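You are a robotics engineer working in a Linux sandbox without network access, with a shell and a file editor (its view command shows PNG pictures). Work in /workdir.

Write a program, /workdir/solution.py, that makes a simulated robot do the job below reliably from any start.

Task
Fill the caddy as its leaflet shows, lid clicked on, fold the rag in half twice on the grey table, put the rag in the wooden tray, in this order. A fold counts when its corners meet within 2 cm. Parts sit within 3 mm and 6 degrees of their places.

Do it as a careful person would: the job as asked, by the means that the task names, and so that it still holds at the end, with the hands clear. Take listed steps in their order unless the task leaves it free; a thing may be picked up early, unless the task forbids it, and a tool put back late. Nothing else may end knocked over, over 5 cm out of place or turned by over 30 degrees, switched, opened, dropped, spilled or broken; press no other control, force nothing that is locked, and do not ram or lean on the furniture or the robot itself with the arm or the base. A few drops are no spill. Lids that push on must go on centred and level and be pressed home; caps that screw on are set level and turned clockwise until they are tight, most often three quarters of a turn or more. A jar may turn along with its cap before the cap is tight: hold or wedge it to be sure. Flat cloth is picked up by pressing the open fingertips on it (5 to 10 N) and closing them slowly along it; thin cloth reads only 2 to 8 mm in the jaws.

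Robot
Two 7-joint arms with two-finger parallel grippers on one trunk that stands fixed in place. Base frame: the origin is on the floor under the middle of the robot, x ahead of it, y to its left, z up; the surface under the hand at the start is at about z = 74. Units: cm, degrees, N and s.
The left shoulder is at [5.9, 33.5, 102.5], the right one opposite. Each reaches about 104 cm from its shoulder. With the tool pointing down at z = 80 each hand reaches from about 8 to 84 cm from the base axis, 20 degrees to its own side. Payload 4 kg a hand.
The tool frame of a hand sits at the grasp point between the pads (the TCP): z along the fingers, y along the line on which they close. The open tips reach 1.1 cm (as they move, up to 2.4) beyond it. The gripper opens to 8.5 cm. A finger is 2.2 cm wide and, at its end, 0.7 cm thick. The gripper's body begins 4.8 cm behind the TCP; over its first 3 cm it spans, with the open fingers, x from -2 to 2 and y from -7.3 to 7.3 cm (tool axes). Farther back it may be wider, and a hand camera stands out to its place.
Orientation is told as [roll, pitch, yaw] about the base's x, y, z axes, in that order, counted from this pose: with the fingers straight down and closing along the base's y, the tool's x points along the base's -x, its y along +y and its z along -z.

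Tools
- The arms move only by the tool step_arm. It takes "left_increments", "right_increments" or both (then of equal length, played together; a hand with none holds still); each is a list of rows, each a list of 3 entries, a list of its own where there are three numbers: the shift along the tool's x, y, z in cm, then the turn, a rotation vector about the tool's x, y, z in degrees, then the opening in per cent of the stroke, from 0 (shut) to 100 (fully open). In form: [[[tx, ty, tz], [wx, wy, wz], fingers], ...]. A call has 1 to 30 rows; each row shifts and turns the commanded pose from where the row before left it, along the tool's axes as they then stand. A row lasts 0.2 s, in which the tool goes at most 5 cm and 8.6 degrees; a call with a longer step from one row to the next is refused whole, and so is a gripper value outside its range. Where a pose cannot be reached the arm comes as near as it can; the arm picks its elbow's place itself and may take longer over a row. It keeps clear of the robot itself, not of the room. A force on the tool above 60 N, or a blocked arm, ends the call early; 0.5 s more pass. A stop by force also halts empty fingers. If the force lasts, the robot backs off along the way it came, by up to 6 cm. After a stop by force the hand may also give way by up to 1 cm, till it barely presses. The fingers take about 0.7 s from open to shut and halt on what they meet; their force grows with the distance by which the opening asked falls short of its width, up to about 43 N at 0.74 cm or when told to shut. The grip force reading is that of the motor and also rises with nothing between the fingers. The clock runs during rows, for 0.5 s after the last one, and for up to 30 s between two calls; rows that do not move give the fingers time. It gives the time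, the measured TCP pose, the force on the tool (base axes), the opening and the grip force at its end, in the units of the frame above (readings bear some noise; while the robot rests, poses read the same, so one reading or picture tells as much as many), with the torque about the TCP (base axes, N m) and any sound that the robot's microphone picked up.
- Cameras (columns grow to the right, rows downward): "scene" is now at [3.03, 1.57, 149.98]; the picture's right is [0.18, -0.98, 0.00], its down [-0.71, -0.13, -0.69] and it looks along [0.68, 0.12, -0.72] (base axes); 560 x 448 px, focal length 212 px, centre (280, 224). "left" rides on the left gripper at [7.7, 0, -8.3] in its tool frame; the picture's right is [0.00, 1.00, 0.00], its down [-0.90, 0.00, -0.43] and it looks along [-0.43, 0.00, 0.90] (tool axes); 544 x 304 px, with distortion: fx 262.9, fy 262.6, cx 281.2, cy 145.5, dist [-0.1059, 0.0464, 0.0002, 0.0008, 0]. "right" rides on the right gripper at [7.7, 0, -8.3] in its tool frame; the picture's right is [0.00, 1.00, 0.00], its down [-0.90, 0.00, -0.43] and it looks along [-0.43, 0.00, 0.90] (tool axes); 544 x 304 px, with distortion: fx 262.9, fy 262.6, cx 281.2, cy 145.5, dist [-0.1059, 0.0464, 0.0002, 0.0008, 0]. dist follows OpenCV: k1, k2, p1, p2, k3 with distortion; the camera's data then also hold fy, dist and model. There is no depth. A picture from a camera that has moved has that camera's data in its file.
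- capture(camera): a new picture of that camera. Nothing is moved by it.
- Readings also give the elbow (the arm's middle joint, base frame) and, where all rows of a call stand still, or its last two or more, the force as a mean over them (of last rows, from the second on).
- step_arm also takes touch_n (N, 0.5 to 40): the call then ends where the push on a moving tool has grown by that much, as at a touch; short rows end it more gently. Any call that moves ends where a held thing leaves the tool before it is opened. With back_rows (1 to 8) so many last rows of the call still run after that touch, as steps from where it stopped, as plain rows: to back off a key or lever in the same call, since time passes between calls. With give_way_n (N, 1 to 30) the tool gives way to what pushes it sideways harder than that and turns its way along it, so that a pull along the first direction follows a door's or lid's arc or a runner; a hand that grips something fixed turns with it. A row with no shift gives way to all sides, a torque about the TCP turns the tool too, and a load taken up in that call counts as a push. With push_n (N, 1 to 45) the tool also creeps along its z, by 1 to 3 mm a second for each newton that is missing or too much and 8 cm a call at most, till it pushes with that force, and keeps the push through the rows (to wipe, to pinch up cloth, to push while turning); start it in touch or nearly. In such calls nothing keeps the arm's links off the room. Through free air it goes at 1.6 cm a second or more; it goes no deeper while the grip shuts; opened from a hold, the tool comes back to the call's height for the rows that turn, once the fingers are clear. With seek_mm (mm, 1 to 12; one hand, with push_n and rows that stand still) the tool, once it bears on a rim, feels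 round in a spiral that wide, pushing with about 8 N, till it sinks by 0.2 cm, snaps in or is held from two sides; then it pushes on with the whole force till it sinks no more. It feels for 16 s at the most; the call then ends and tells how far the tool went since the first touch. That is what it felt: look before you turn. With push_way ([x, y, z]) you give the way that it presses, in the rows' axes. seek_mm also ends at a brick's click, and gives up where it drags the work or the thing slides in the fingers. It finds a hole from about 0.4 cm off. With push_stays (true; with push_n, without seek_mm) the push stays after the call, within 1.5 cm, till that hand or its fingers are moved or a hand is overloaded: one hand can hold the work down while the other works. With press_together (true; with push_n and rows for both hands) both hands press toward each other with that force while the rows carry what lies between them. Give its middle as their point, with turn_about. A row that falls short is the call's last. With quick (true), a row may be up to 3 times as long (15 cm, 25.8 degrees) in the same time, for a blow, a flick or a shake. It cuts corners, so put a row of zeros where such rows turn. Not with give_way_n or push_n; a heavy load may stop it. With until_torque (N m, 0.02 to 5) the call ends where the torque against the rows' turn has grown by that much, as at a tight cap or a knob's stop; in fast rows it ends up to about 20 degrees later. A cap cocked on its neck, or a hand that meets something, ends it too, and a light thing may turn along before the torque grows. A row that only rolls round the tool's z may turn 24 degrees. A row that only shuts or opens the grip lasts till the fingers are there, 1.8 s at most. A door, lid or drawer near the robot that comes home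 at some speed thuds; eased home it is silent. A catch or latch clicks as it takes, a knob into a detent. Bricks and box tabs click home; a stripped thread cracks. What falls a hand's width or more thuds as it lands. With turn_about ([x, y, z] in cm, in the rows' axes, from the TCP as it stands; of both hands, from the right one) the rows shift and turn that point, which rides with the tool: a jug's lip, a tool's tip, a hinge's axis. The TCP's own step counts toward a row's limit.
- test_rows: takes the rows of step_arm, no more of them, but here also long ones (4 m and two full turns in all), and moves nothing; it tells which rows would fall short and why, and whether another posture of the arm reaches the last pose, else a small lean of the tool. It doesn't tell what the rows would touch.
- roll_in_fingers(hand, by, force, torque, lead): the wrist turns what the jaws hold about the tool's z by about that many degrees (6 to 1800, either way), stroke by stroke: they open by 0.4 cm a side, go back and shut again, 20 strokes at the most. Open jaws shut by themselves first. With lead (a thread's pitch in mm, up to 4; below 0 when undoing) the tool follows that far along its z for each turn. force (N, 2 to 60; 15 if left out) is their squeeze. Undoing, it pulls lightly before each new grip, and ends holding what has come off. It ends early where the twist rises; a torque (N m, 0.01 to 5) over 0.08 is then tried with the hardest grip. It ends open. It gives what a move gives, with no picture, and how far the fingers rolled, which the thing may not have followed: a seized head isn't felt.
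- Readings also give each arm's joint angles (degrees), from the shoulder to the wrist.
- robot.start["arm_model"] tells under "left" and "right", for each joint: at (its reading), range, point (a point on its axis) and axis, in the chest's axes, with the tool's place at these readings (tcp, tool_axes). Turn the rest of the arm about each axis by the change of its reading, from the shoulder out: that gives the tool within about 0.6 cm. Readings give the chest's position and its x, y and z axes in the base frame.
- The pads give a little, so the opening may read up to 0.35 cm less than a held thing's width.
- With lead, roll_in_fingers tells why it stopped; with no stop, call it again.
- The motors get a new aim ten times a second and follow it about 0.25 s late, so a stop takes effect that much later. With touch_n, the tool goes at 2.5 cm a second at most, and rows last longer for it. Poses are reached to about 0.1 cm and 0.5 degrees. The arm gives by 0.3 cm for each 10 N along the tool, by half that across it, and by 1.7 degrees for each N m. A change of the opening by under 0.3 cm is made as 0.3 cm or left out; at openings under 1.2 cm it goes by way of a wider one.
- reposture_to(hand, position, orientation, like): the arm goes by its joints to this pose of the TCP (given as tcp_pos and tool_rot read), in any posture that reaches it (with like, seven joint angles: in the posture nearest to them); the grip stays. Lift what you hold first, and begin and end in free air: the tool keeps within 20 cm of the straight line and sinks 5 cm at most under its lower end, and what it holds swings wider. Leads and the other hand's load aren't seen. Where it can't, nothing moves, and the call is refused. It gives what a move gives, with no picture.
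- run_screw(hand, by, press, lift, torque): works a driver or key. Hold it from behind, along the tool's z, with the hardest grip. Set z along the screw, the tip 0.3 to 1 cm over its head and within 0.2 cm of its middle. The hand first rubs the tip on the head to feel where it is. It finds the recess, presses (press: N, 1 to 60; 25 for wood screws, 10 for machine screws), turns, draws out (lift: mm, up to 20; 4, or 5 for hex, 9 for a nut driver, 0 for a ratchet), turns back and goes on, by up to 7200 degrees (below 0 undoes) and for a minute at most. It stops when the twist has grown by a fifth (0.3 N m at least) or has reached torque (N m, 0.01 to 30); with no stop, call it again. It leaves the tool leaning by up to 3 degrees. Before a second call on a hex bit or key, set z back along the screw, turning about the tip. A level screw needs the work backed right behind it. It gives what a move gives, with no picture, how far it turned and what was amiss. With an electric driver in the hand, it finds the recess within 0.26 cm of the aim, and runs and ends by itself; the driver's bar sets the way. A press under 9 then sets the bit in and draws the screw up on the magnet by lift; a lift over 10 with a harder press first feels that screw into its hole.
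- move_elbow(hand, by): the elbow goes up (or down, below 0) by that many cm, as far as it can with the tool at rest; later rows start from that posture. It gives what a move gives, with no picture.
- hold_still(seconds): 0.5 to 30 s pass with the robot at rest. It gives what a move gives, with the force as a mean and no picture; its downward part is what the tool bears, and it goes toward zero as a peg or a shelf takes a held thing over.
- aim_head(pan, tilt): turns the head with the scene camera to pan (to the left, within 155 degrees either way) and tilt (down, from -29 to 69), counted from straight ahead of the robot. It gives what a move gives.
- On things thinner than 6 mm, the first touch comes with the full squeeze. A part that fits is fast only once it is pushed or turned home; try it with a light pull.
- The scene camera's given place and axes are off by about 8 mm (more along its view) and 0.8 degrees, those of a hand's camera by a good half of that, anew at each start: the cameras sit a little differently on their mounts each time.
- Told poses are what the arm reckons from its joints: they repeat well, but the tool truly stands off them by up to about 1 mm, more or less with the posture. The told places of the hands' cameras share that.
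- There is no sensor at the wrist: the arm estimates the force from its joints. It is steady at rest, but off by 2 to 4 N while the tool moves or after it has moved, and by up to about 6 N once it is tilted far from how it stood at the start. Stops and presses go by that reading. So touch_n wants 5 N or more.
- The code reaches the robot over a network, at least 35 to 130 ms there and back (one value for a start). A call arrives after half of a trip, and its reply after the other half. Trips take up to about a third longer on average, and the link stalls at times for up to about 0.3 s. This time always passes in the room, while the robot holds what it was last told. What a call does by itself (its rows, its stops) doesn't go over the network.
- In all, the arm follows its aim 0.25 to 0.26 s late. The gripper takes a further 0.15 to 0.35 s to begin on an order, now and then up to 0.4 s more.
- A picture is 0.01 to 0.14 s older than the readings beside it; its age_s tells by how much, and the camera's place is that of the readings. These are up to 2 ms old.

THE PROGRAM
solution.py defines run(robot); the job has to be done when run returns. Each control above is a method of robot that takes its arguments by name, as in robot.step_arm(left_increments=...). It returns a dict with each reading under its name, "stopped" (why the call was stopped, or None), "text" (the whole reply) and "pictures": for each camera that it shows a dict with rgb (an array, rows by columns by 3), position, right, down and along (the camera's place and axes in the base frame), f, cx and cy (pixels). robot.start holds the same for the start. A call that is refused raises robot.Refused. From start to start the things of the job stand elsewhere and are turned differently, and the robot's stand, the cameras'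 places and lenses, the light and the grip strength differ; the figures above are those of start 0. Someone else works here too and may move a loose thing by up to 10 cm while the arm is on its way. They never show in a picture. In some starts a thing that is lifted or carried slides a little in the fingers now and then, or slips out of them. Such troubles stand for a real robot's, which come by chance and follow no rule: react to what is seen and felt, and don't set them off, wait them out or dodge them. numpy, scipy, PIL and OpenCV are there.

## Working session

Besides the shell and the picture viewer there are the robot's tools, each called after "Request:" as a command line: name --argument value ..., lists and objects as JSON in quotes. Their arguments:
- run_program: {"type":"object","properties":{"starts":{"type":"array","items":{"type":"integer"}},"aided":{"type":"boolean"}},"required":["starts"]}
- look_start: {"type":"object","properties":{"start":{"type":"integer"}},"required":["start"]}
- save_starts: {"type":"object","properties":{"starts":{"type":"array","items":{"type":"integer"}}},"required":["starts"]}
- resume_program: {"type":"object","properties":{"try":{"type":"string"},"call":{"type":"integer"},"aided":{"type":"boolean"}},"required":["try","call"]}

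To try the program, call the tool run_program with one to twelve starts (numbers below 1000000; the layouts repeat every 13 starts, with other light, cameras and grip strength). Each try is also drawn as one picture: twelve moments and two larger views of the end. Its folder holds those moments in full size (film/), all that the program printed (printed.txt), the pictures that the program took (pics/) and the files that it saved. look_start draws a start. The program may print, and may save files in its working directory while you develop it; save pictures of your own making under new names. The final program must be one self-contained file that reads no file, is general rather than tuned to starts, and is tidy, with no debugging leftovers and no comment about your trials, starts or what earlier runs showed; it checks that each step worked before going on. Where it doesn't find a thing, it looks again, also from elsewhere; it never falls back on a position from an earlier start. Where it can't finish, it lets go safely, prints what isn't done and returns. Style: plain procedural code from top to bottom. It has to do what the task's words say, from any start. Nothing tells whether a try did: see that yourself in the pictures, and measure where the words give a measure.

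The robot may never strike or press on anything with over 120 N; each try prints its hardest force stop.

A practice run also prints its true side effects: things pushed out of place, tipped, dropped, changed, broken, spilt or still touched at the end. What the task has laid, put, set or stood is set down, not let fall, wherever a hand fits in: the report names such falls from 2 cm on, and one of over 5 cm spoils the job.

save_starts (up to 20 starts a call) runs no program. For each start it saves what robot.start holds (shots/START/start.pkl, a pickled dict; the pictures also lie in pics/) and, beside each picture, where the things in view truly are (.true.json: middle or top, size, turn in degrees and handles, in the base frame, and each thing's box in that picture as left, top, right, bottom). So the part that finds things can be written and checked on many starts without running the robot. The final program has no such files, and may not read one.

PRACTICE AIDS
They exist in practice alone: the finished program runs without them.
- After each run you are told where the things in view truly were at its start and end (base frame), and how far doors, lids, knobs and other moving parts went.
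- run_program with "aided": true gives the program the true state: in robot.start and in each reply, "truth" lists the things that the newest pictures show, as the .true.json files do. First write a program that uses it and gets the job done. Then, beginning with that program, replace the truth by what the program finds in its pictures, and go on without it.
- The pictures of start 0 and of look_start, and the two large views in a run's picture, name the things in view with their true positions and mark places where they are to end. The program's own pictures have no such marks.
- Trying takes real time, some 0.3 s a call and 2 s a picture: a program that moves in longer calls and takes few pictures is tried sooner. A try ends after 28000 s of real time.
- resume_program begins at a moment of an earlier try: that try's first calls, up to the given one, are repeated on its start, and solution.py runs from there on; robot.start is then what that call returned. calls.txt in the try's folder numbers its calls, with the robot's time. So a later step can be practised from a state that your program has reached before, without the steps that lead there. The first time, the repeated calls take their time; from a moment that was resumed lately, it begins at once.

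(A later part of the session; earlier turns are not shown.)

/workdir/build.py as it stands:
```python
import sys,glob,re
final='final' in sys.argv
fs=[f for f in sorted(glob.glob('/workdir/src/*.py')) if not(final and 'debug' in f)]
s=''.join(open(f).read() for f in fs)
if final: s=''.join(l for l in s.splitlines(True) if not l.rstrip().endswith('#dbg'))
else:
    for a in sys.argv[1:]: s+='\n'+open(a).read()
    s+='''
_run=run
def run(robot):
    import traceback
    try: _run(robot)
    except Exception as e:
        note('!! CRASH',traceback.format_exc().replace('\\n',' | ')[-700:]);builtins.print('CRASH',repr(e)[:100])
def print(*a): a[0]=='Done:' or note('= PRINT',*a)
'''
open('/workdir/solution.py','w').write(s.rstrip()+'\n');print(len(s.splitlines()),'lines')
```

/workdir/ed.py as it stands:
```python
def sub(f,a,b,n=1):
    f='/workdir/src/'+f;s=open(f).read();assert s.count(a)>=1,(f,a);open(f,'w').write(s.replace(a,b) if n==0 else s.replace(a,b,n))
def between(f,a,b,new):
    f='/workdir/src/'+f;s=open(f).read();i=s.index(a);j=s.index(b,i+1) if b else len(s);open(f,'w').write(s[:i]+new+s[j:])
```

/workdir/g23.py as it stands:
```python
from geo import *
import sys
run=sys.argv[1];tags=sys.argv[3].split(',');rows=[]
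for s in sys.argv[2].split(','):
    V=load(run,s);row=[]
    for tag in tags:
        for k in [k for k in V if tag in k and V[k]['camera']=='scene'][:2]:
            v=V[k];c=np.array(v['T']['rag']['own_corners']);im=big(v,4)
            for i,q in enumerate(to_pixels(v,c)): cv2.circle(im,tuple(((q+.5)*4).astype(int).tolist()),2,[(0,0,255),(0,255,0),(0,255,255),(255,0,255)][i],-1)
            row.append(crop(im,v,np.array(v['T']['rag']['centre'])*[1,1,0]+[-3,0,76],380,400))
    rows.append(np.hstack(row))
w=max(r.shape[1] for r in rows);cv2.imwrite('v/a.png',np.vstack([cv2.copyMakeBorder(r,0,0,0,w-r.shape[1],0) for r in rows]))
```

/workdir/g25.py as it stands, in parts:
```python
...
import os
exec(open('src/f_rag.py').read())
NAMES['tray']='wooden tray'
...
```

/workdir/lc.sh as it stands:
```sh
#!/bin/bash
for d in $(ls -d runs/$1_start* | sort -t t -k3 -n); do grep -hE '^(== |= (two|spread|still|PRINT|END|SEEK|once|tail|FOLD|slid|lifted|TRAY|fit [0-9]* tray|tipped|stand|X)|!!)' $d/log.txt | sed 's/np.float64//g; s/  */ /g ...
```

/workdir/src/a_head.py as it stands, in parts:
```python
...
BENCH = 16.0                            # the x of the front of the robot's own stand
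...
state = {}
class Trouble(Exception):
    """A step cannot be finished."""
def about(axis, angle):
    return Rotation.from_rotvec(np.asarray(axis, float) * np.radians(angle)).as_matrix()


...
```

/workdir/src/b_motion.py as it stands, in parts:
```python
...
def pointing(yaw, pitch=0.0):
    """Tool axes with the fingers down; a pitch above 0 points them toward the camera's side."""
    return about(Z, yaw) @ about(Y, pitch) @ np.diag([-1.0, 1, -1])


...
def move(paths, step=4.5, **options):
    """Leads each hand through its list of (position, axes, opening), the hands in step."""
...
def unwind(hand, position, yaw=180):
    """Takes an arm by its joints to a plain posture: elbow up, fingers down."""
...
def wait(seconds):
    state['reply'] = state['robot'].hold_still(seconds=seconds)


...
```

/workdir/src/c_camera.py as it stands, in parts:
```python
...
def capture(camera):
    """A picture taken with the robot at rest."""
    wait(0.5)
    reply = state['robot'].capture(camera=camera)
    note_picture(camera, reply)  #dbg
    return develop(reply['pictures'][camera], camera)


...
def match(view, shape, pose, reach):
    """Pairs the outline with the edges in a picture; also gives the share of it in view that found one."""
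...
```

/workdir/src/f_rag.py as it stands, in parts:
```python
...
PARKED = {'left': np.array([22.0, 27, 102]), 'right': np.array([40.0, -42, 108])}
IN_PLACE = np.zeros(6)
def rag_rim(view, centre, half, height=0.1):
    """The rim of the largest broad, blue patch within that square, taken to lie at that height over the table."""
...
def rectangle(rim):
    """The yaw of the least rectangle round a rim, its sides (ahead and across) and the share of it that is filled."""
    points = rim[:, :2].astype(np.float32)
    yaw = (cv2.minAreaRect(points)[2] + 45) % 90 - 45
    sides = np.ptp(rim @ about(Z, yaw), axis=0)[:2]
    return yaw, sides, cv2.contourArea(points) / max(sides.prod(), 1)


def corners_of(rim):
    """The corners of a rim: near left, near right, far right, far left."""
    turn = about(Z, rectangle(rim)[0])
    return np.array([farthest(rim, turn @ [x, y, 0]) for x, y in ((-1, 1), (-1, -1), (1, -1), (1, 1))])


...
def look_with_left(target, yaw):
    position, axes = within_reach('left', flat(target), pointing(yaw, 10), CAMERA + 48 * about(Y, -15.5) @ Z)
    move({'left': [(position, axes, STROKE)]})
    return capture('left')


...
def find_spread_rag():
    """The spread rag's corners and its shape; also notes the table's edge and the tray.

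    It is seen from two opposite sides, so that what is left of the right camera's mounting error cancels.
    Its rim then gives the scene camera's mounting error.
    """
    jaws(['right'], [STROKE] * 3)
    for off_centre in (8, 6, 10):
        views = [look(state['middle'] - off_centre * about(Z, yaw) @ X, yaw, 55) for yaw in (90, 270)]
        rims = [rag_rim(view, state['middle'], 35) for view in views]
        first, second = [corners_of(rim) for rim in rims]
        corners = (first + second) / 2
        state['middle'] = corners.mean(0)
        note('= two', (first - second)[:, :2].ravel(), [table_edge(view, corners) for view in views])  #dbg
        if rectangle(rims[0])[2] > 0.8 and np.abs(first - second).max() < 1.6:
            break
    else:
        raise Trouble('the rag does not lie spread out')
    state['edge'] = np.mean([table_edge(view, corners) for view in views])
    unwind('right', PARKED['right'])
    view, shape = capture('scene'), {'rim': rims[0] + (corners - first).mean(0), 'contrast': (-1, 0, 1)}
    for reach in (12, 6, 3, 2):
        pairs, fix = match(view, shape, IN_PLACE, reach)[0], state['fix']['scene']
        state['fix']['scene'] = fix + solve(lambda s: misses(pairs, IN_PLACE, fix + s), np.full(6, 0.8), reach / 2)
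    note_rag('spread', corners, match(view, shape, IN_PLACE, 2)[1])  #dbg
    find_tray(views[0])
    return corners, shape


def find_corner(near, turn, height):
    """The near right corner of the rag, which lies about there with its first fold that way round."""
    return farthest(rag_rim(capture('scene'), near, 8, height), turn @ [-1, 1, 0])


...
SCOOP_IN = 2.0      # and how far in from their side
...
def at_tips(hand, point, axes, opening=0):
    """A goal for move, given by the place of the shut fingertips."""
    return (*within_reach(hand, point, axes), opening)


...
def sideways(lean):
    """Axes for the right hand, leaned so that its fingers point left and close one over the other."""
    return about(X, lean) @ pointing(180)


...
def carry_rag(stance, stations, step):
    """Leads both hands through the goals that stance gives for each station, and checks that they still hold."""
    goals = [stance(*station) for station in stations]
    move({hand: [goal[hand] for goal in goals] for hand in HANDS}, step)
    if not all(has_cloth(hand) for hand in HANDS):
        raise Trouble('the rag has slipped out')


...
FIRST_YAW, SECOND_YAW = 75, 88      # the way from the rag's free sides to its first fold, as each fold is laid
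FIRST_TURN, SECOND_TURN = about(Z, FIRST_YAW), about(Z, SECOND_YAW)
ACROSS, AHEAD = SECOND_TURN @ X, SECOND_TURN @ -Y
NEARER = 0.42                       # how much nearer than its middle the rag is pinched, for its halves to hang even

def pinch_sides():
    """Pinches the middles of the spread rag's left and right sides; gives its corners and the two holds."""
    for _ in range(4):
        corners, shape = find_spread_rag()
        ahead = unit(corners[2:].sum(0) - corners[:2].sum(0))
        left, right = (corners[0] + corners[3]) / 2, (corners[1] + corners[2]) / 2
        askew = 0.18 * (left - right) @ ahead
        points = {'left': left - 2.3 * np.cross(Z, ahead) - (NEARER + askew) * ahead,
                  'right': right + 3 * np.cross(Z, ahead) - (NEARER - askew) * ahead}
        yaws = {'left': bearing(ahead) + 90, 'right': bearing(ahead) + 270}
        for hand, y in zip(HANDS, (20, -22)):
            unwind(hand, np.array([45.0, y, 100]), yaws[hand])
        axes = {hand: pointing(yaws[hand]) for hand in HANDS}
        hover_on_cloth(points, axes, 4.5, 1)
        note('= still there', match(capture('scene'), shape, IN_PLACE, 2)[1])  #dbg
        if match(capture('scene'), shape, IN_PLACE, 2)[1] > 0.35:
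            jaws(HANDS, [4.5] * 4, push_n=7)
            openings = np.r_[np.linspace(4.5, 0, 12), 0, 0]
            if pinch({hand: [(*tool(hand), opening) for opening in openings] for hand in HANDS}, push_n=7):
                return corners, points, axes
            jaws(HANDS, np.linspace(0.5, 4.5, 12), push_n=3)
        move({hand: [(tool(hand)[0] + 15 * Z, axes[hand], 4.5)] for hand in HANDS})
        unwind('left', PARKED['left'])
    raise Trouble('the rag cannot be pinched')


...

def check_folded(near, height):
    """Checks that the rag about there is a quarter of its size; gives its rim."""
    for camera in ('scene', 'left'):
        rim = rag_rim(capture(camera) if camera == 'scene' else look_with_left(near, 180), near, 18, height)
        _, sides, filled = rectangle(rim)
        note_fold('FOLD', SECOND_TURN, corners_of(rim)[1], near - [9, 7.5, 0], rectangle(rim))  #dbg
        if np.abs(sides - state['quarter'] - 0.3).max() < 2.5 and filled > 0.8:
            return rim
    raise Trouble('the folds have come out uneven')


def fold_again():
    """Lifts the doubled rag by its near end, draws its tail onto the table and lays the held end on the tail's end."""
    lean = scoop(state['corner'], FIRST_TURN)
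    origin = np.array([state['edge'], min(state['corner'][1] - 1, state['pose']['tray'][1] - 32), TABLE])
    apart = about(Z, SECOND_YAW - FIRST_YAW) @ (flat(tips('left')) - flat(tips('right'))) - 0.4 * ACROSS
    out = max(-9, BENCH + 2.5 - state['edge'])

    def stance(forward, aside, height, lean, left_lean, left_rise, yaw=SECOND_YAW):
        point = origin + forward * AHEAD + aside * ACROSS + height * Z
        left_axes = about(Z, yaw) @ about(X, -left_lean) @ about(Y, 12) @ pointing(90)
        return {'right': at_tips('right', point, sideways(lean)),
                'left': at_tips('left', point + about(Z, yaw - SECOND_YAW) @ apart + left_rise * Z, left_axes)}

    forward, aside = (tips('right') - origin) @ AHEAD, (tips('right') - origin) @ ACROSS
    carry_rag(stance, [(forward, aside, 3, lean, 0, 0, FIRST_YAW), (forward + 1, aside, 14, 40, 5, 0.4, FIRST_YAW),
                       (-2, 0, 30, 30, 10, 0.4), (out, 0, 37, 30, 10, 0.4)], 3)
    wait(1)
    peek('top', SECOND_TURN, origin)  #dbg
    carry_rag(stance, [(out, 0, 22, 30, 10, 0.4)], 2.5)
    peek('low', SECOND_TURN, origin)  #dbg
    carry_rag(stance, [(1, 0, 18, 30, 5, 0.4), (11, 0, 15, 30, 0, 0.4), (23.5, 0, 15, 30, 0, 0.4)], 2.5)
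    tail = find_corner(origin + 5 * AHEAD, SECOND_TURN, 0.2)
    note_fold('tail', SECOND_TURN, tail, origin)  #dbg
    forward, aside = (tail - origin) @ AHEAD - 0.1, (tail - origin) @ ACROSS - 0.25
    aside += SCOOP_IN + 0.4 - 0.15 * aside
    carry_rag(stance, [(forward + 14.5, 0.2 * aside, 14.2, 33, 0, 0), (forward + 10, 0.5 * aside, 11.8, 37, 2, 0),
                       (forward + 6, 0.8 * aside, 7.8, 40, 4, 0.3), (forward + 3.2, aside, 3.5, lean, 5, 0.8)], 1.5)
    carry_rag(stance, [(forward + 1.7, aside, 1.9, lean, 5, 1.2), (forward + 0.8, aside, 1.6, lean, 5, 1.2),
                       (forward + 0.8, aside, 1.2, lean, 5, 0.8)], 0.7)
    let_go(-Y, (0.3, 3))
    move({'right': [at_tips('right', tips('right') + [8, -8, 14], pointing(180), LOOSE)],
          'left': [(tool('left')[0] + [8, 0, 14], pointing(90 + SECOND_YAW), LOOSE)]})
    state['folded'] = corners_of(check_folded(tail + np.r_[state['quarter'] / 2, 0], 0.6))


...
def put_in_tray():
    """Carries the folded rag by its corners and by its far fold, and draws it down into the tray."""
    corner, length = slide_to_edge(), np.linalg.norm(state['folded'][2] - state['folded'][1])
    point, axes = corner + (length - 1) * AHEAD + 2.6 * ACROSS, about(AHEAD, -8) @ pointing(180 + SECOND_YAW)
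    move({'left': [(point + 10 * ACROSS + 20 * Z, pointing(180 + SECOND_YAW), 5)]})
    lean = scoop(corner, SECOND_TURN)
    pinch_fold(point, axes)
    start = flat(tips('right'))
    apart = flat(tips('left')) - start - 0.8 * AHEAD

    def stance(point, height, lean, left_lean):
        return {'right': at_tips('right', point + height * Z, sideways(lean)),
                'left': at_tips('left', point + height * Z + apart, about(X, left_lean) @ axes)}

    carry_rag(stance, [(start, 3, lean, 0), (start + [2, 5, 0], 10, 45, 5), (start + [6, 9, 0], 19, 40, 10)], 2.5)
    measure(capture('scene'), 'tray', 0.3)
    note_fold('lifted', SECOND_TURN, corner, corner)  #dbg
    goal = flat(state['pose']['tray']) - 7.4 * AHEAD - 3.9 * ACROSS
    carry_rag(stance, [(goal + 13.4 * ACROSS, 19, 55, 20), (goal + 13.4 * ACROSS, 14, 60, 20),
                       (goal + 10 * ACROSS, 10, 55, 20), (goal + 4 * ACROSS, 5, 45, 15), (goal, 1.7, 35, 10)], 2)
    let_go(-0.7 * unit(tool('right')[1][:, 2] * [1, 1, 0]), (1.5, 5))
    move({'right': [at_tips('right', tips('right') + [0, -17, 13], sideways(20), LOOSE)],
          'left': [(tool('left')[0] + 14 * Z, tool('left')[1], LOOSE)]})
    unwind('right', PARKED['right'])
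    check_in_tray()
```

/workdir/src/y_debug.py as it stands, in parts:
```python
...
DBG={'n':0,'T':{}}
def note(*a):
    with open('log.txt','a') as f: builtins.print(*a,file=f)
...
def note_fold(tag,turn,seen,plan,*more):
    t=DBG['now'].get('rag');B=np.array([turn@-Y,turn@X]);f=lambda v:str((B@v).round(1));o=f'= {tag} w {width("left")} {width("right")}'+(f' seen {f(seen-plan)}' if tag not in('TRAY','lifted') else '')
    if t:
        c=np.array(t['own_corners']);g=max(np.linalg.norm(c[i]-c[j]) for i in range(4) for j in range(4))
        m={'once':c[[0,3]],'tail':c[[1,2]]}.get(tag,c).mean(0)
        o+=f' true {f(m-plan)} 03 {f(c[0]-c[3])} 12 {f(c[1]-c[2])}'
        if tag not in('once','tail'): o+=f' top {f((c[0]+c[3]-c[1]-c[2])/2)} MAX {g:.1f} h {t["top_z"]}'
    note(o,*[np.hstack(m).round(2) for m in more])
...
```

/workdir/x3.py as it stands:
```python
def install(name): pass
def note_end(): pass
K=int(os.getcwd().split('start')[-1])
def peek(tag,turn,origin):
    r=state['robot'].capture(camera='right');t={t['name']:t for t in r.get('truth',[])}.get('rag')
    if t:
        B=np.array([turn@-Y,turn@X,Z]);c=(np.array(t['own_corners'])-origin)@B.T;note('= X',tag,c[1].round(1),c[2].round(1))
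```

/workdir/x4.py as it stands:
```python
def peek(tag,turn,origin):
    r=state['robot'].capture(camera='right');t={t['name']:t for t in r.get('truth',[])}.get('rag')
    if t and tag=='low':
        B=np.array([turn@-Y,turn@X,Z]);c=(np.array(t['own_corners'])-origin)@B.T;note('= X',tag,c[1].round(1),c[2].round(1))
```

```bash
cd /workdir && python3 - <<'E'
from ed import *
f='f_rag.py'
sub(f,'NEARER = 0.42 ','NEARER = 0.3  ')
sub(f,"left_lean, left_rise, yaw=SECOND_YAW):","left_lean, left_rise, pitch=0, yaw=SECOND_YAW):")
sub(f,"        return {'right': at_tips('right', point, sideways(lean)),\n","        return {'right': at_tips('right', point, about(Y, pitch) @ sideways(lean)),\n")
between(f,"    carry_rag(stance, [(forward, aside, 3, lean","    note_fold('tail'","""    carry_rag(stance, [(forward, aside, 3, lean, 0, 0, 0, FIRST_YAW), (forward + 1, aside, 14, 40, 5, 0.4, 5, FIRST_YAW),
                       (-2, 0, 30, 30, 10, 0.4, 15), (out, 0, 36, 30, 10, 0.4, 20)], 3)
    wait(1)
    peek('top', SECOND_TURN, origin)  #dbg
    carry_rag(stance, [(out, 0, 22, 30, 10, 0.4, 20)], 2.5)
    peek('low', SECOND_TURN, origin)  #dbg
    carry_rag(stance, [(1, 0, 18, 30, 5, 0.4, 12), (11, 0, 15, 30, 0, 0.4, 4), (23.5, 0, 15, 30, 0, 0.4)], 2.5)
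    note('= X elbow', state['reply']['right_elbow'], state['reply']['left_elbow'])  #dbg
    if state['reply']['right_elbow'][1] > -18:
        state['reply'] = state['robot'].move_elbow(hand='right', by=20)
    tail = find_corner(origin + 5 * AHEAD, SECOND_TURN, 0.2)
""")
sub(f,"(tail - origin) @ ACROSS - 0.25\n","(tail - origin) @ ACROSS\n")
sub(f,"    aside += SCOOP_IN + 0.4 - 0.15 * aside\n","    aside += SCOOP_IN + 0.4 - 0.15 * aside\n")
sub(f,"""    state['folded'] = corners_of(""","""    unwind('right', PARKED['right'])
    state['folded'] = corners_of(""")
between(f,'def check_folded(','def fold_again(','''def check_folded(near):
    """Checks that the rag about there is a quarter of its size, with the head or else the left hand; gives its corners."""
    for yaw in (None, 180, 150):
        try:
            rim = rag_rim(capture('scene') if yaw is None else look_with_left(near, yaw), near, 18, 0.6)
        except Trouble as trouble:
            print('Looking again:', trouble)
            continue
        _, sides, filled = rectangle(rim)
        note_fold('FOLD', SECOND_TURN, corners_of(rim)[1], near - [9, 7.5, 0], rectangle(rim))  #dbg
        if np.abs(sides - state['quarter'] - 0.3).max() < 2.5 and filled > 0.8:
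            return corners_of(rim)
    raise Trouble('the folds have come out uneven')


''')
sub(f,"corners_of(check_folded(tail + np.r_[state['quarter'] / 2, 0], 0.6))","check_folded(tail + np.r_[state['quarter'] / 2, 0])")
sub(f,"""    move({'left': [(point + 10 * ACROSS + 20 * Z, pointing(180 + SECOND_YAW), 5)]})
""","""    move({'left': [(point + 10 * ACROSS + 20 * Z, pointing(180 + SECOND_YAW), 5)]})
""")
sub(f,"""        note('= still there', match(capture('scene'), shape, IN_PLACE, 2)[1])  #dbg
        if match(capture('scene'), shape, IN_PLACE, 2)[1] > 0.35:
""","""        still_there = match(capture('scene'), shape, IN_PLACE, 2)[1]
        note('= still there', still_there)  #dbg
        if still_there > 0.35:
""")
E
cat x4.py > x3.py; cat >> x3.py <<'E'
def install(name): pass
def note_end(): pass
E
grep -h 'still there' runs/038*/log.txt; python3 build.py x3.py && python3 mock2.py 4 | tail -3
```

```text
= still there 0.6412213740458015
= still there 0.6818181818181818
= still there 0.6439393939393939
= still there 0.6793893129770993
= still there 0.6818181818181818
= still there 0.696969696969697
1491 lines
!! GAVE UP the rag does not lie folded in the tray
= PRINT Stopped: the rag does not lie folded in the tray. Not done: putting the rag in the tray
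mock ok 4 118.6 []
```

Request:
run_program --starts '[71,76,72,70,67,77]' --aided true

```text
start 71: the program ran to its end; ended at 204 s after 91 calls; force stops 0; side effects: none; picture: runs/039_start71/film.png
truly, at the start (base frame, cm): paste caddy middle [34.9, -36.4, 75.4], turned -76.0 degrees; paste jar middle [56.5, -43.9, 77.0], turned 159.0 degrees; sponge damper middle [48.9, -49.3, 75.7], turned 84.0 degrees; round brush middle [51.8, -30.7, 75.9], turned -109.0 degrees; jar lid middle [70.3, -31.9, 74.7], turned -17.0 degrees; rag middle [46.5, -6.0, 74.1], its own corners [[30.4, 12.3, 74.1], [31.6, -23.9, 74.1], [61.6, -23.8, 74.1], [60.4, 12.5, 74.3]], 100% lying open; grey table top [55.3, -4.0, 74.0], turned -90.0 degrees; wooden tray top [44.3, 31.5, 74.5], turned -90.0 degrees; leaflet middle [72.6, 1.4, 87.3], turned -87.0 degrees; brush rest middle [52.1, -29.2, 74.9], turned -109.0 degrees; wooden tray middle [44.3, 31.5, 75.5], turned -90.0 degrees
truly, at the end (base frame, cm): paste caddy middle [34.9, -36.4, 75.4], turned -76.0 degrees; paste jar middle [56.5, -43.9, 77.0], turned 159.0 degrees; sponge damper middle [48.9, -49.3, 75.7], turned 84.0 degrees; round brush middle [51.8, -30.7, 75.9], turned -109.0 degrees; jar lid middle [70.3, -31.9, 74.7], turned -17.0 degrees; rag middle [44.2, 31.7, 75.1], its own corners [[35.5, 24.4, 74.9], [35.8, 24.7, 74.6], [35.1, 25.0, 74.6], [35.8, 25.6, 74.8]], 25% lying open; grey table top [55.3, -4.0, 74.0], turned -90.0 degrees; wooden tray top [44.3, 31.5, 74.5], turned -90.0 degrees; wooden tray middle [44.3, 31.5, 75.5], turned -90.0 degrees; brush rest middle [52.1, -29.2, 74.9], turned -109.0 degrees

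start 76: the program ran to its end; ended at 209 s after 91 calls; force stops 0; side effects: none; picture: runs/039_start76/film.png
truly, at the start (base frame, cm): paste caddy middle [36.8, -35.0, 75.4], turned 83.0 degrees; paste jar middle [55.7, -26.0, 77.0], turned 168.0 degrees; sponge damper middle [61.2, -40.3, 75.7], turned -16.0 degrees; round brush middle [51.5, -38.7, 75.9], turned -89.0 degrees; jar lid middle [64.6, -29.1, 74.7], turned -86.0 degrees; rag middle [45.3, -2.2, 74.1], its own corners [[29.1, 16.0, 74.1], [30.6, -20.2, 74.1], [60.6, -19.8, 74.1], [59.1, 16.3, 74.3]], 100% lying open; grey table top [55.3, -4.0, 74.0], turned -90.0 degrees; wooden tray top [44.3, 31.5, 74.5], turned -90.0 degrees; brush rest middle [51.3, -37.2, 74.9], turned -89.0 degrees; leaflet middle [72.6, 8.0, 87.3], turned -89.0 degrees; wooden tray middle [44.3, 31.5, 75.5], turned -90.0 degrees
truly, at the end (base frame, cm): paste caddy middle [36.8, -35.0, 75.4], turned 83.0 degrees; paste jar middle [55.7, -26.0, 77.0], turned 168.0 degrees; sponge damper middle [61.2, -40.3, 75.7], turned -16.0 degrees; round brush middle [51.5, -38.7, 75.9], turned -89.0 degrees; jar lid middle [64.6, -29.1, 74.7], turned -86.0 degrees; rag middle [43.4, 32.0, 75.0], its own corners [[35.1, 24.6, 75.0], [35.7, 24.9, 74.6], [34.8, 24.9, 74.7], [35.3, 25.4, 74.9]], 25% lying open; grey table top [55.3, -4.0, 74.0], turned -90.0 degrees; wooden tray top [44.3, 31.5, 74.5], turned -90.0 degrees; wooden tray middle [44.3, 31.5, 75.5], turned -90.0 degrees; brush rest middle [51.3, -37.2, 74.9], turned -89.0 degrees
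truly, parts that move: light switch rocker turns from -7 (shut) to 7 (open) degrees: 7 at the start, 7 to 7 on the way, 7 at the end

start 72: the program ran to its end; ended at 203 s after 91 calls; force stops 0; side effects: none; picture: runs/039_start72/film.png
truly, at the start (base frame, cm): paste caddy middle [42.2, -37.1, 75.4], turned -98.0 degrees; paste jar middle [69.2, -37.2, 77.0], turned -102.0 degrees; sponge damper middle [78.5, -35.5, 75.7], turned 82.0 degrees; round brush middle [60.6, -34.1, 75.9], turned -71.0 degrees; jar lid middle [68.1, -47.2, 74.7], turned -97.0 degrees; rag middle [50.2, -5.3, 74.1], its own corners [[36.8, 15.0, 74.1], [33.0, -21.0, 74.1], [62.8, -24.9, 74.1], [66.5, 11.0, 74.3]], 100% lying open; grey table top [60.3, -4.0, 74.0], turned -90.0 degrees; wooden tray top [49.3, 31.5, 74.5], turned -90.0 degrees; brush rest middle [59.9, -32.8, 74.9], turned -71.0 degrees; wooden tray middle [49.3, 31.5, 75.5], turned -90.0 degrees
truly, at the end (base frame, cm): paste caddy middle [42.2, -37.1, 75.4], turned -98.0 degrees; paste jar middle [69.2, -37.2, 77.0], turned -102.0 degrees; sponge damper middle [78.5, -35.5, 75.7], turned 82.0 degrees; round brush middle [60.6, -34.1, 75.9], turned -71.0 degrees; jar lid middle [68.1, -47.2, 74.7], turned -97.0 degrees; rag middle [49.4, 31.7, 75.0], its own corners [[40.5, 24.3, 75.0], [41.2, 24.8, 74.6], [40.5, 24.9, 74.7], [40.8, 25.1, 74.9]], 25% lying open; grey table top [60.3, -4.0, 74.0], turned -90.0 degrees; wooden tray top [49.3, 31.5, 74.5], turned -90.0 degrees; wooden tray middle [49.3, 31.5, 75.5], turned -90.0 degrees; brush rest middle [59.9, -32.8, 74.9], turned -71.0 degrees
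truly, parts that move: light switch rocker turns from -7 (shut) to 7 (open) degrees: 7 at the start, 7 to 7 on the way, 7 at the end

start 70: the program ran to its end; ended at 205 s after 91 calls; force stops 0; side effects: none; picture: runs/039_start70/film.png
truly, at the start (base frame, cm): paste caddy middle [40.8, -48.3, 75.4], turned -2.0 degrees; paste jar middle [63.2, -32.7, 77.0], turned -65.0 degrees; sponge damper middle [71.5, -43.1, 75.7], turned 75.0 degrees; round brush middle [56.2, -37.5, 75.9], turned -87.0 degrees; jar lid middle [55.1, -50.5, 74.7], turned -12.0 degrees; rag middle [49.8, -7.5, 74.1], its own corners [[31.1, 8.1, 74.1], [37.8, -27.5, 74.1], [67.5, -22.7, 74.1], [60.8, 12.9, 74.3]], 100% lying open; grey table top [60.3, -4.0, 74.0], turned -90.0 degrees; wooden tray top [49.3, 31.5, 74.5], turned -90.0 degrees; brush rest middle [56.0, -36.0, 74.9], turned -87.0 degrees; wooden tray middle [49.3, 31.5, 75.5], turned -90.0 degrees; leaflet middle [78.2, 7.6, 87.3], turned -88.0 degrees
truly, at the end (base frame, cm): paste caddy middle [40.8, -48.3, 75.4], turned -2.0 degrees; paste jar middle [63.2, -32.7, 77.0], turned -65.0 degrees; sponge damper middle [71.5, -43.1, 75.7], turned 75.0 degrees; round brush middle [56.2, -37.5, 75.9], turned -87.0 degrees; jar lid middle [55.1, -50.5, 74.7], turned -12.0 degrees; rag middle [49.4, 31.7, 75.0], its own corners [[40.2, 24.9, 74.9], [40.6, 25.4, 74.6], [40.0, 25.7, 74.7], [40.6, 25.9, 74.9]], 26% lying open; grey table top [60.3, -4.0, 74.0], turned -90.0 degrees; wooden tray top [49.3, 31.5, 74.5], turned -90.0 degrees; brush rest middle [56.0, -36.0, 74.9], turned -87.0 degrees; wooden tray middle [49.3, 31.5, 75.5], turned -90.0 degrees

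start 67: the program ran to its end; ended at 200 s after 92 calls; force stops 0; side effects: none; picture: runs/039_start67/film.png
truly, at the start (base frame, cm): paste caddy middle [48.2, -24.2, 75.4], turned -96.0 degrees; paste jar middle [66.5, -21.1, 77.0], turned 37.0 degrees; sponge damper middle [75.7, -18.0, 75.7], turned 22.0 degrees; round brush middle [59.0, -21.1, 75.9], turned -84.0 degrees; jar lid middle [76.2, -33.6, 74.7], turned 78.0 degrees; rag middle [54.5, 4.2, 74.1], its own corners [[40.5, 24.2, 74.1], [37.7, -12.0, 74.1], [67.6, -15.1, 74.1], [70.4, 21.0, 74.3]], 100% lying open; grey table top [65.3, 6.0, 74.0], turned -90.0 degrees; wooden tray top [54.3, 41.5, 74.5], turned -90.0 degrees; brush rest middle [58.6, -19.6, 74.9], turned -84.0 degrees; wooden tray middle [54.3, 41.5, 75.5], turned -90.0 degrees
truly, at the end (base frame, cm): paste caddy middle [48.2, -24.2, 75.4], turned -96.0 degrees; paste jar middle [66.5, -21.1, 77.0], turned 37.0 degrees; sponge damper middle [75.7, -18.0, 75.7], turned 22.0 degrees; round brush middle [59.0, -21.1, 75.9], turned -84.0 degrees; jar lid middle [76.2, -33.6, 74.7], turned 78.0 degrees; rag middle [54.1, 40.9, 75.1], its own corners [[44.8, 34.2, 75.0], [45.5, 34.5, 74.6], [44.8, 34.7, 74.7], [45.4, 34.9, 74.9]], 25% lying open; grey table top [65.3, 6.0, 74.0], turned -90.0 degrees; wooden tray top [54.3, 41.5, 74.5], turned -90.0 degrees; brush rest middle [58.6, -19.6, 74.9], turned -84.0 degrees; wooden tray middle [54.3, 41.5, 75.5], turned -90.0 degrees

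start 77: the program ran to its end; ended at 203 s after 91 calls; force stops 0; side effects: none; picture: runs/039_start77/film.png
truly, at the start (base frame, cm): paste caddy middle [45.8, -38.8, 75.4], turned -86.0 degrees; paste jar middle [48.4, -21.0, 77.0], turned 62.0 degrees; sponge damper middle [70.3, -26.4, 75.7], turned 23.0 degrees; round brush middle [59.5, -31.5, 75.9], turned -124.0 degrees; jar lid middle [83.8, -26.3, 74.7], turned 64.0 degrees; rag middle [55.8, 4.6, 74.1], its own corners [[40.7, 23.7, 74.1], [40.0, -12.5, 74.1], [70.0, -13.9, 74.1], [70.7, 22.3, 74.3]], 100% lying open; grey table top [65.3, 1.0, 74.0], turned -90.0 degrees; wooden tray top [54.3, 36.5, 74.5], turned -90.0 degrees; brush rest middle [60.2, -30.2, 74.9], turned -124.0 degrees; leaflet middle [83.6, 8.0, 87.3], turned -89.0 degrees; wooden tray middle [54.3, 36.5, 75.5], turned -90.0 degrees
truly, at the end (base frame, cm): paste caddy middle [45.8, -38.8, 75.4], turned -86.0 degrees; paste jar middle [48.4, -21.0, 77.0], turned 62.0 degrees; sponge damper middle [70.3, -26.4, 75.7], turned 23.0 degrees; round brush middle [59.5, -31.5, 75.9], turned -124.0 degrees; jar lid middle [83.8, -26.3, 74.7], turned 64.0 degrees; rag middle [54.3, 36.5, 75.1], its own corners [[45.3, 29.8, 75.0], [45.8, 29.6, 74.6], [45.1, 29.9, 74.6], [46.1, 30.1, 74.9]], 24% lying open; grey table top [65.3, 1.0, 74.0], turned -90.0 degrees; wooden tray top [54.3, 36.5, 74.5], turned -90.0 degrees; brush rest middle [60.2, -30.2, 74.9], turned -124.0 degrees; wooden tray middle [54.3, 36.5, 75.5], turned -90.0 degrees
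```

```bash
cd /workdir; ./lc.sh 039 200 | grep -vE '^= (two|still|lifted|fit|spread|slid)'; grep -h -B3 'picture.*find_corner' runs/039_start71/log.txt | cut -c1-230 | sed -n '6,9p'
```

```text
== start 67
= once w 0.23 2.44 seen [-0.1 -0. ] true [0.2 0.3] 03 [-0.5 -0.8] 12 [-0.7 -0.5]
= X low [-4.5 4.5 -9.5] [-5.9 4.2 -9.9]
= X elbow [35.19, -28.19, 132.39] [32.71, 25.22, 134.08]
= tail w 0.23 0.32 seen [4.6 1.4] true [4.3 1.2] 03 [-0.5 -0.3] 12 [0.7 -0.2]
= FOLD w 2.44 2.44 seen [-0.2 -0.1] true [-0.2 -0.3] 03 [-0.7 -0.4] 12 [0.7 -0.2] top [-0. 0.1] MAX 1.1 h 77.1 [-5.44 18.5 15.38 0.93]
= TRAY w 8.51 2.39 true [-8.4 -6.9] 03 [-0.6 -0.7] 12 [0.7 -0.2] top [-0. -0.1] MAX 0.9 h 78.1 [-5.46 16.88 15.19 0.9 ] [-8.2 -7.39] [9.19 8.79]
== start 70
= once w 0.25 2.39 seen [0.1 0.6] true [0.2 0.6] 03 [-0.6 -0.6] 12 [-1. -0.3]
= X low [-3.5 1.9 -9.7] [-6.1 1.4 -10.1]
= X elbow [32.9, -33.0, 134.9] [29.6, 24.42, 136.3]
= tail w 0.25 0.25 seen [3.8 0.8] true [3.8 0.2] 03 [-0.6 -0.4] 12 [0.7 -0.3]
= FOLD w 2.43 2.36 seen [0. -0.1] true [0.1 -0.5] 03 [-0.6 -0.7] 12 [0.7 -0.3] top [0. 0.2] MAX 1.3 h 76.9 [-5.64 18.38 15.2 0.95]
= TRAY w 8.51 2.36 true [-9.3 -7. ] 03 [-0.4 -1. ] 12 [0.6 -0.3] top [0.1 -0.1] MAX 1.1 h 77.1 [-4.92 17.24 15.24 0.89] [-8.79 -7.99] [8.59 7.98]
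== start 71
= once w 0.2 2.41 seen [-0. 0.4] true [0.1 0.6] 03 [-0.6 -0.6] 12 [-0.9 -0.4]
= X low [-1.2 4.2 -9.6] [-3.1 4.8 -10.3]
= X elbow [31.59, -36.98, 135.6] [27.01, 26.91, 138.4]
= tail w 0.2 0.36 seen [4.4 2. ] true [4.4 1.6] 03 [-0.6 -0.4] 12 [0.8 -0.5]
= FOLD w 2.41 2.38 seen [0.1 -0.7] true [0.3 -0.9] 03 [-0.5 -0.9] 12 [0.9 -0.4] top [0.1 0.5] MAX 1.1 h 76.8 [-2.34 18.42 15.24 0.95]
= TRAY w 8.51 2.44 true [-8.9 -6.4] 03 [-0.3 -1.2] 12 [0.7 -0.3] top [0.2 0.2] MAX 1.2 h 77.5 [-2.19 17.12 15.1 0.92] [-8.37 -7.8 ] [8.78 7.56]
== start 72
= once w 0.23 2.41 seen [-0.3 0.1] true [0.1 0.6] 03 [-0.5 -0.4] 12 [-0.8 -0.4]
= X low [-3.8 3.4 -9.7] [-6.1 2.9 -9.9]
= X elbow [32.78, -33.82, 134.91] [29.61, 24.6, 136.28]
= tail w 0.29 0.23 seen [3.7 0.4] true [3.7 0. ] 03 [-0.4 -0.3] 12 [0.6 0. ]
= FOLD w 2.37 2.41 seen [-0.1 -0.1] true [0. -0.4] 03 [-0.4 -0.4] 12 [0.6 0. ] top [-0.1 0.1] MAX 0.7 h 77.0 [-4.27 18.33 15.22 0.94]
= TRAY w 8.48 2.37 true [-8.5 -6.7] 03 [-0.3 -0.8] 12 [0.7 -0.1] top [-0.2 -0.2] MAX 0.9 h 77.3 [-0.16 17.4 14.8 0.94] [-8.41 -8.02] [9.02 6.79]
== start 76
= once w 0.23 2.41 seen [-0. 0.4] true [0.3 0.6] 03 [-0.5 -0.4] 12 [-0.8 -0.3]
= X low [-2. 2.3 -10. ] [-4. 1.7 -10.3]
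= X elbow [32.2, -37.41, 135.11] [27.3, 28.1, 138.41]
= tail w 0.23 0.2 seen [4.3 -0.2] true [4.4 -0.6] 03 [-0.5 -0.3] 12 [0.6 -0.1]
= FOLD w 2.44 2.44 seen [0.1 -0.1] true [0.1 -0.3] 03 [-0.5 -0.5] 12 [0.6 -0.1] top [0. 0.3] MAX 0.8 h 76.9 [-3.99 18.28 15.32 0.95]
= TRAY w 8.51 2.44 true [-9. -6.7] 03 [-0.2 -0.8] 12 [0.9 0. ] top [-0.1 0.1] MAX 0.9 h 78.7 [0.9 17.4 14.6 0.92] [-7.87 -8.02] [9.71 6.54]
== start 77
= once w 0.27 2.43 seen [0.3 0.1] true [0.3 0.2] 03 [-0.5 -0.4] 12 [-0.8 -0.3]
= X low [-4.2 2. -9.6] [-5.9 2.6 -10.4]
= X elbow [35.3, -27.9, 132.2] [32.4, 24.39, 134.1]
= tail w 0.27 0.24 seen [4.2 0.8] true [4.1 0.2] 03 [-0.9 -0.2] 12 [0.9 -0.6]
= FOLD w 2.35 2.35 seen [-0.1 -0.1] true [0. -0.4] 03 [-1.1 -0.1] 12 [0.9 -0.6] top [-0. 0.4] MAX 1.6 h 76.7 [-4.21 18.5 15.35 0.94]
= TRAY w 8.53 2.43 true [-8.8 -6.9] 03 [-0.8 -0.3] 12 [0.7 -0.3] top [0.2 0.2] MAX 1.1 h 78.2 [-0.07 17. 15.2 0.9 ] [-7.81 -7.41] [9.2 7.81]
= X low [-1.2  4.2 -9.6] [ -3.1   4.8 -10.3]
  t=119.6  | l [51.01 9.61 91.52] [12.2 -0.3 178.2] F[-2.1 -3.3 -0.5] w0.2 J[18 31 -4 91 -12 55 -13] | r [48.71 -1.91 91.18] [-30.1 0.2 -179.9] F[-1.4 2.8 0.3] w0.36 J[-7 39 -43 99 -3 37 -23]  
= X elbow [31.59, -36.98, 135.6] [27.01, 26.91, 138.4]
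  picture 12 find_corner
```

```bash
cd /workdir && python3 - <<'E'
from ed import *
f='f_rag.py'
sub(f,"out = max(-9, BENCH + 2.5 - state['edge'])","out = max(-10, BENCH + 0.5 - state['edge'])")
sub(f,"aside += SCOOP_IN + 0.4 - 0.15 * aside","aside += SCOOP_IN + 0.2 - 0.15 * aside")
E
cat > x5.py <<'E'
def peek(tag,turn,origin):
    capture('scene');t=DBG['now'].get('rag')
    if t:
        B=np.array([turn@-Y,turn@X,Z]);c=(np.array(t['own_corners'])-origin)@B.T;note('= X',tag,c[1].round(1),c[2].round(1))
def install(name): pass
def note_end(): pass
E
python3 build.py x5.py && python3 mock2.py 4 | tail -1
```

```text
1491 lines
mock ok 4 118.6 []
```

Request:
run_program --starts '[71,76,84]' --aided true

```text
start 71: the program ran to its end; ended at 214 s after 93 calls; force stops 0; side effects: none; picture: runs/040_start71/film.png
truly, at the start (base frame, cm): paste caddy middle [34.9, -36.4, 75.4], turned -76.0 degrees; paste jar middle [56.5, -43.9, 77.0], turned 159.0 degrees; sponge damper middle [48.9, -49.3, 75.7], turned 84.0 degrees; round brush middle [51.8, -30.7, 75.9], turned -109.0 degrees; jar lid middle [70.3, -31.9, 74.7], turned -17.0 degrees; rag middle [46.5, -6.0, 74.1], its own corners [[30.4, 12.3, 74.1], [31.6, -23.9, 74.1], [61.6, -23.8, 74.1], [60.4, 12.5, 74.3]], 100% lying open; grey table top [55.3, -4.0, 74.0], turned -90.0 degrees; wooden tray top [44.3, 31.5, 74.5], turned -90.0 degrees; leaflet middle [72.6, 1.4, 87.3], turned -87.0 degrees; brush rest middle [52.1, -29.2, 74.9], turned -109.0 degrees; wooden tray middle [44.3, 31.5, 75.5], turned -90.0 degrees
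truly, at the end (base frame, cm): paste caddy middle [34.9, -36.4, 75.4], turned -76.0 degrees; paste jar middle [56.5, -43.9, 77.0], turned 159.0 degrees; sponge damper middle [48.9, -49.3, 75.7], turned 84.0 degrees; round brush middle [51.8, -30.7, 75.9], turned -109.0 degrees; jar lid middle [70.3, -31.9, 74.7], turned -17.0 degrees; rag middle [44.1, 31.9, 75.0], its own corners [[35.5, 24.1, 74.8], [35.7, 25.3, 74.6], [35.0, 25.4, 74.7], [35.6, 25.4, 74.9]], 27% lying open; grey table top [55.3, -4.0, 74.0], turned -90.0 degrees; wooden tray top [44.3, 31.5, 74.5], turned -90.0 degrees; wooden tray middle [44.3, 31.5, 75.5], turned -90.0 degrees; brush rest middle [52.1, -29.2, 74.9], turned -109.0 degrees

start 76: the program ran to its end; ended at 208 s after 93 calls; force stops 0; side effects: none; picture: runs/040_start76/film.png
truly, at the start (base frame, cm): paste caddy middle [36.8, -35.0, 75.4], turned 83.0 degrees; paste jar middle [55.7, -26.0, 77.0], turned 168.0 degrees; sponge damper middle [61.2, -40.3, 75.7], turned -16.0 degrees; round brush middle [51.5, -38.7, 75.9], turned -89.0 degrees; jar lid middle [64.6, -29.1, 74.7], turned -86.0 degrees; rag middle [45.3, -2.2, 74.1], its own corners [[29.1, 16.0, 74.1], [30.6, -20.2, 74.1], [60.6, -19.8, 74.1], [59.1, 16.3, 74.3]], 100% lying open; grey table top [55.3, -4.0, 74.0], turned -90.0 degrees; wooden tray top [44.3, 31.5, 74.5], turned -90.0 degrees; brush rest middle [51.3, -37.2, 74.9], turned -89.0 degrees; leaflet middle [72.6, 8.0, 87.3], turned -89.0 degrees; wooden tray middle [44.3, 31.5, 75.5], turned -90.0 degrees
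truly, at the end (base frame, cm): paste caddy middle [36.8, -35.0, 75.4], turned 83.0 degrees; paste jar middle [55.7, -26.0, 77.0], turned 168.0 degrees; sponge damper middle [61.2, -40.3, 75.7], turned -16.0 degrees; round brush middle [51.5, -38.7, 75.9], turned -89.0 degrees; jar lid middle [64.6, -29.1, 74.7], turned -86.0 degrees; rag middle [42.7, 32.1, 75.1], its own corners [[34.8, 24.3, 75.0], [35.2, 25.1, 74.6], [34.2, 25.1, 74.7], [35.0, 25.2, 74.9]], 25% lying open; grey table top [55.3, -4.0, 74.0], turned -90.0 degrees; wooden tray top [44.3, 31.5, 74.5], turned -90.0 degrees; wooden tray middle [44.3, 31.5, 75.5], turned -90.0 degrees; brush rest middle [51.3, -37.2, 74.9], turned -89.0 degrees
truly, parts that move: light switch rocker turns from -7 (shut) to 7 (open) degrees: 7 at the start, 7 to 7 on the way, 7 at the end

start 84: the program ran to its end; ended at 157 s after 75 calls; force stops 0; side effects: none; picture: runs/040_start84/film.png
truly, at the start (base frame, cm): paste caddy middle [34.9, -36.4, 75.4], turned -76.0 degrees; paste jar middle [56.5, -43.9, 77.0], turned 159.0 degrees; sponge damper middle [48.9, -49.3, 75.7], turned 84.0 degrees; round brush middle [51.8, -30.7, 75.9], turned -109.0 degrees; jar lid middle [70.3, -31.9, 74.7], turned -17.0 degrees; rag middle [46.5, -6.0, 74.1], its own corners [[30.4, 12.3, 74.1], [31.6, -23.9, 74.1], [61.6, -23.8, 74.1], [60.4, 12.5, 74.3]], 100% lying open; grey table top [55.3, -4.0, 74.0], turned -90.0 degrees; wooden tray top [44.3, 31.5, 74.5], turned -90.0 degrees; brush rest middle [52.1, -29.2, 74.9], turned -109.0 degrees; leaflet middle [72.6, 1.4, 87.3], turned -87.0 degrees; wooden tray middle [44.3, 31.5, 75.5], turned -90.0 degrees
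truly, at the end (base frame, cm): paste caddy middle [34.9, -36.4, 75.4], turned -76.0 degrees; paste jar middle [56.5, -43.9, 77.0], turned 159.0 degrees; sponge damper middle [48.9, -49.3, 75.7], turned 84.0 degrees; round brush middle [51.8, -30.7, 75.9], turned -109.0 degrees; jar lid middle [70.3, -31.9, 74.7], turned -17.0 degrees; rag middle [31.0, 8.9, 74.4], its own corners [[22.2, 1.5, 73.9], [22.8, 2.7, 71.6], [21.6, 3.8, 71.7], [23.1, 2.0, 73.8]], 27% lying open; grey table top [55.3, -4.0, 74.0], turned -90.0 degrees; wooden tray top [44.3, 31.5, 74.5], turned -90.0 degrees; wooden tray middle [44.3, 31.5, 75.5], turned -90.0 degrees; brush rest middle [52.1, -29.2, 74.9], turned -109.0 degrees
truly, parts that move: light switch rocker turns from -7 (shut) to 7 (open) degrees: 7 at the start, 7 to 7 on the way, 7 at the end
```

```bash
cd /workdir; ./lc.sh 040 240 | grep -vE '^= (two|still|lifted|fit|spread)'; sed -n '/= FOLD/,$p' runs/040_start84/log.txt | cut -c1-250; rm -f v/a.png; python3 g23.py 040 71,76,84 fold_again,check_folded,find_corner
```

```text
== start 71
= once w 0.23 2.41 seen [-0. 0.4] true [0.1 0.5] 03 [-0.5 -0.5] 12 [-0.8 -0.4]
= X top [-2.9 4.5 4.4] [-4.9 4.8 3.9]
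= X low [-3.1 4.3 -9.5] [-5.2 4.5 -10. ]
= X elbow [31.92, -37.29, 135.4] [27.2, 27.0, 138.3]
= tail w 0.23 0.36 seen [4.1 2.2] true [4. 1.8] 03 [-0.2 -0.5] 12 [0.6 -0.3]
= FOLD w 2.44 2.41 seen [0.2 -0.8] true [-0. -0.8] 03 [-0.5 -0.9] 12 [0.6 -0.2] top [0.3 -0.2] MAX 1.0 h 77.1 [-4.83 18.37 15.38 0.94]
= slid w 7.72 2.41 seen [-0.3 0.3] true [0.2 -0. ] 03 [-0.6 -0.8] 12 [0.5 -0.2] top [0.1 -0.2] MAX 1.1 h 77.1
= TRAY w 8.51 2.44 true [-9. -6.3] 03 [-0.1 -1.3] 12 [0.7 -0.1] top [0.2 -0.6] MAX 1.4 h 77.0 [0.36 17.4 15.4 0.92] [-8.37 -8.15] [9.05 7.25]
== start 76
= once w 0.23 2.41 seen [-0.1 0.5] true [0.2 0.7] 03 [-0.5 -0.3] 12 [-0.8 -0.2]
= X top [-3.3 2.3 3.8] [-5.6 1.5 3.5]
= X low [-3.7 1.8 -9.9] [-6. 1.1 -10.1]
= X elbow [31.7, -36.7, 135.61] [27.29, 28.31, 138.52]
= tail w 0.26 0.23 seen [3.9 -0.4] true [3.9 -0.9] 03 [-0.4 -0.3] 12 [0.6 0.1]
= FOLD w 2.38 2.38 seen [0. -0.3] true [0.1 -0.5] 03 [-0.5 -0.6] 12 [0.6 0. ] top [0. 0.] MAX 0.8 h 77.0 [-4.57 18.46 15.26 0.94]
= slid w 7.59 2.38 seen [-0.3 -0.4] true [0.5 -0.3] 03 [-0.4 -0.5] 12 [0.6 0. ] top [-0. 0.] MAX 0.7 h 77.0
= TRAY w 8.51 2.38 true [-9.4 -6.7] 03 [-0.2 -0.9] 12 [1. 0.] top [0.2 -0.3] MAX 1.0 h 77.7 [0.91 17. 14.8 0.92] [-7.01 -8.18] [10.12 6.74]
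== start 84
= once w 0.27 2.39 seen [-0.1 0.6] true [0.2 0.3] 03 [-0.5 -0.3] 12 [-0.9 -0.4]
= X top [-4.2 1.6 4. ] [-6.1 2.7 3.1]
= X low [-4.1 1.4 -10.1] [-6.2 3.1 -11.1]
= X elbow [32.01, -36.99, 135.32] [26.81, 26.3, 138.49]
= tail w 0.27 0.27 seen [4. 0.2] true [3.1 0.5] 03 [-0.9 -0.3] 12 [0.9 -0.9]
= FOLD w 2.39 2.39 seen [0.5 -1.1] true [-0.1 -0.4] 03 [-0.8 -0.5] 12 [1. -1.] top [1.6 -1.5] MAX 3.0 h 76.5 [-6.19 19.17 16.15 0.9 ]
!! t=149.7 | l [27.15 8.83 82.83] [0.0 0.1 177.8] F[0.5 0.8 0.0] w7.71 J[52 23 4 127 -4 30 -43] stopped in row 3 (left hand): the held thing left the tool; the commanded pose is now the measured one ['stopped in row 3 (left hand): the held 
!! GAVE UP stopped in row 3 (left hand): the held thing left the tool; the commanded pose is now the measured one
= PRINT Stopped: stopped in row 3 (left hand): the held thing left the tool; the commanded pose is now the measured one. Not done: putting the rag in the tray
= FOLD w 2.39 2.39 seen [ 0.5 -1.1] true [-0.1 -0.4] 03 [-0.8 -0.5] 12 [ 1. -1.] top [ 1.6 -1.5] MAX 3.0 h 76.5 [-6.19 19.17 16.15  0.9 ]
  t=142.4  | l [34.76 5.66 76.76] [0.2 -0.2 177.8] F[-0.2 0.5 -0.7] w7.71 J[45 38 2 116 -4 27 -38]  
  t=145.4 {'push_n': 5} | l [34.78 5.68 75.55] [0.3 -0.2 177.7] F[0.1 0.0 2.1] w8.51 J[44 39 2 116 -4 24 -37]  
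  t=148.7 {'push_n': 5} | l [27.36 8.73 75.91] [0.3 0.1 177.8] F[1.7 -0.6 4.6] w7.45 J[50 34 2 130 -5 15 -41]  
!!  t=149.7  | l [27.15 8.83 82.83] [0.0 0.1 177.8] F[0.5 0.8 0.0] w7.71 J[52 23 4 127 -4 30 -43] stopped in row 3 (left hand): the held thing left the tool; the commanded pose is now the measured one ['stopped in row 3 (left hand): the held thing le
!! GAVE UP stopped in row 3 (left hand): the held thing left the tool; the commanded pose is now the measured one
  picture 16 run
= PRINT Stopped: stopped in row 3 (left hand): the held thing left the tool; the commanded pose is now the measured one. Not done: putting the rag in the tray
  t=152.4  | l [27.15 8.82 92.48] [0.0 0.1 177.8] F[0.4 -0.1 -0.8] w7.71 J[53 11 5 119 -1 50 -45]  
  t=155.7  | r [40.02 -42.0 108.01] [0.1 0.0 -180.0] F[0.8 2.3 -1.1] w2.39 J[-19 6 -5 94 1 80 14]  
```

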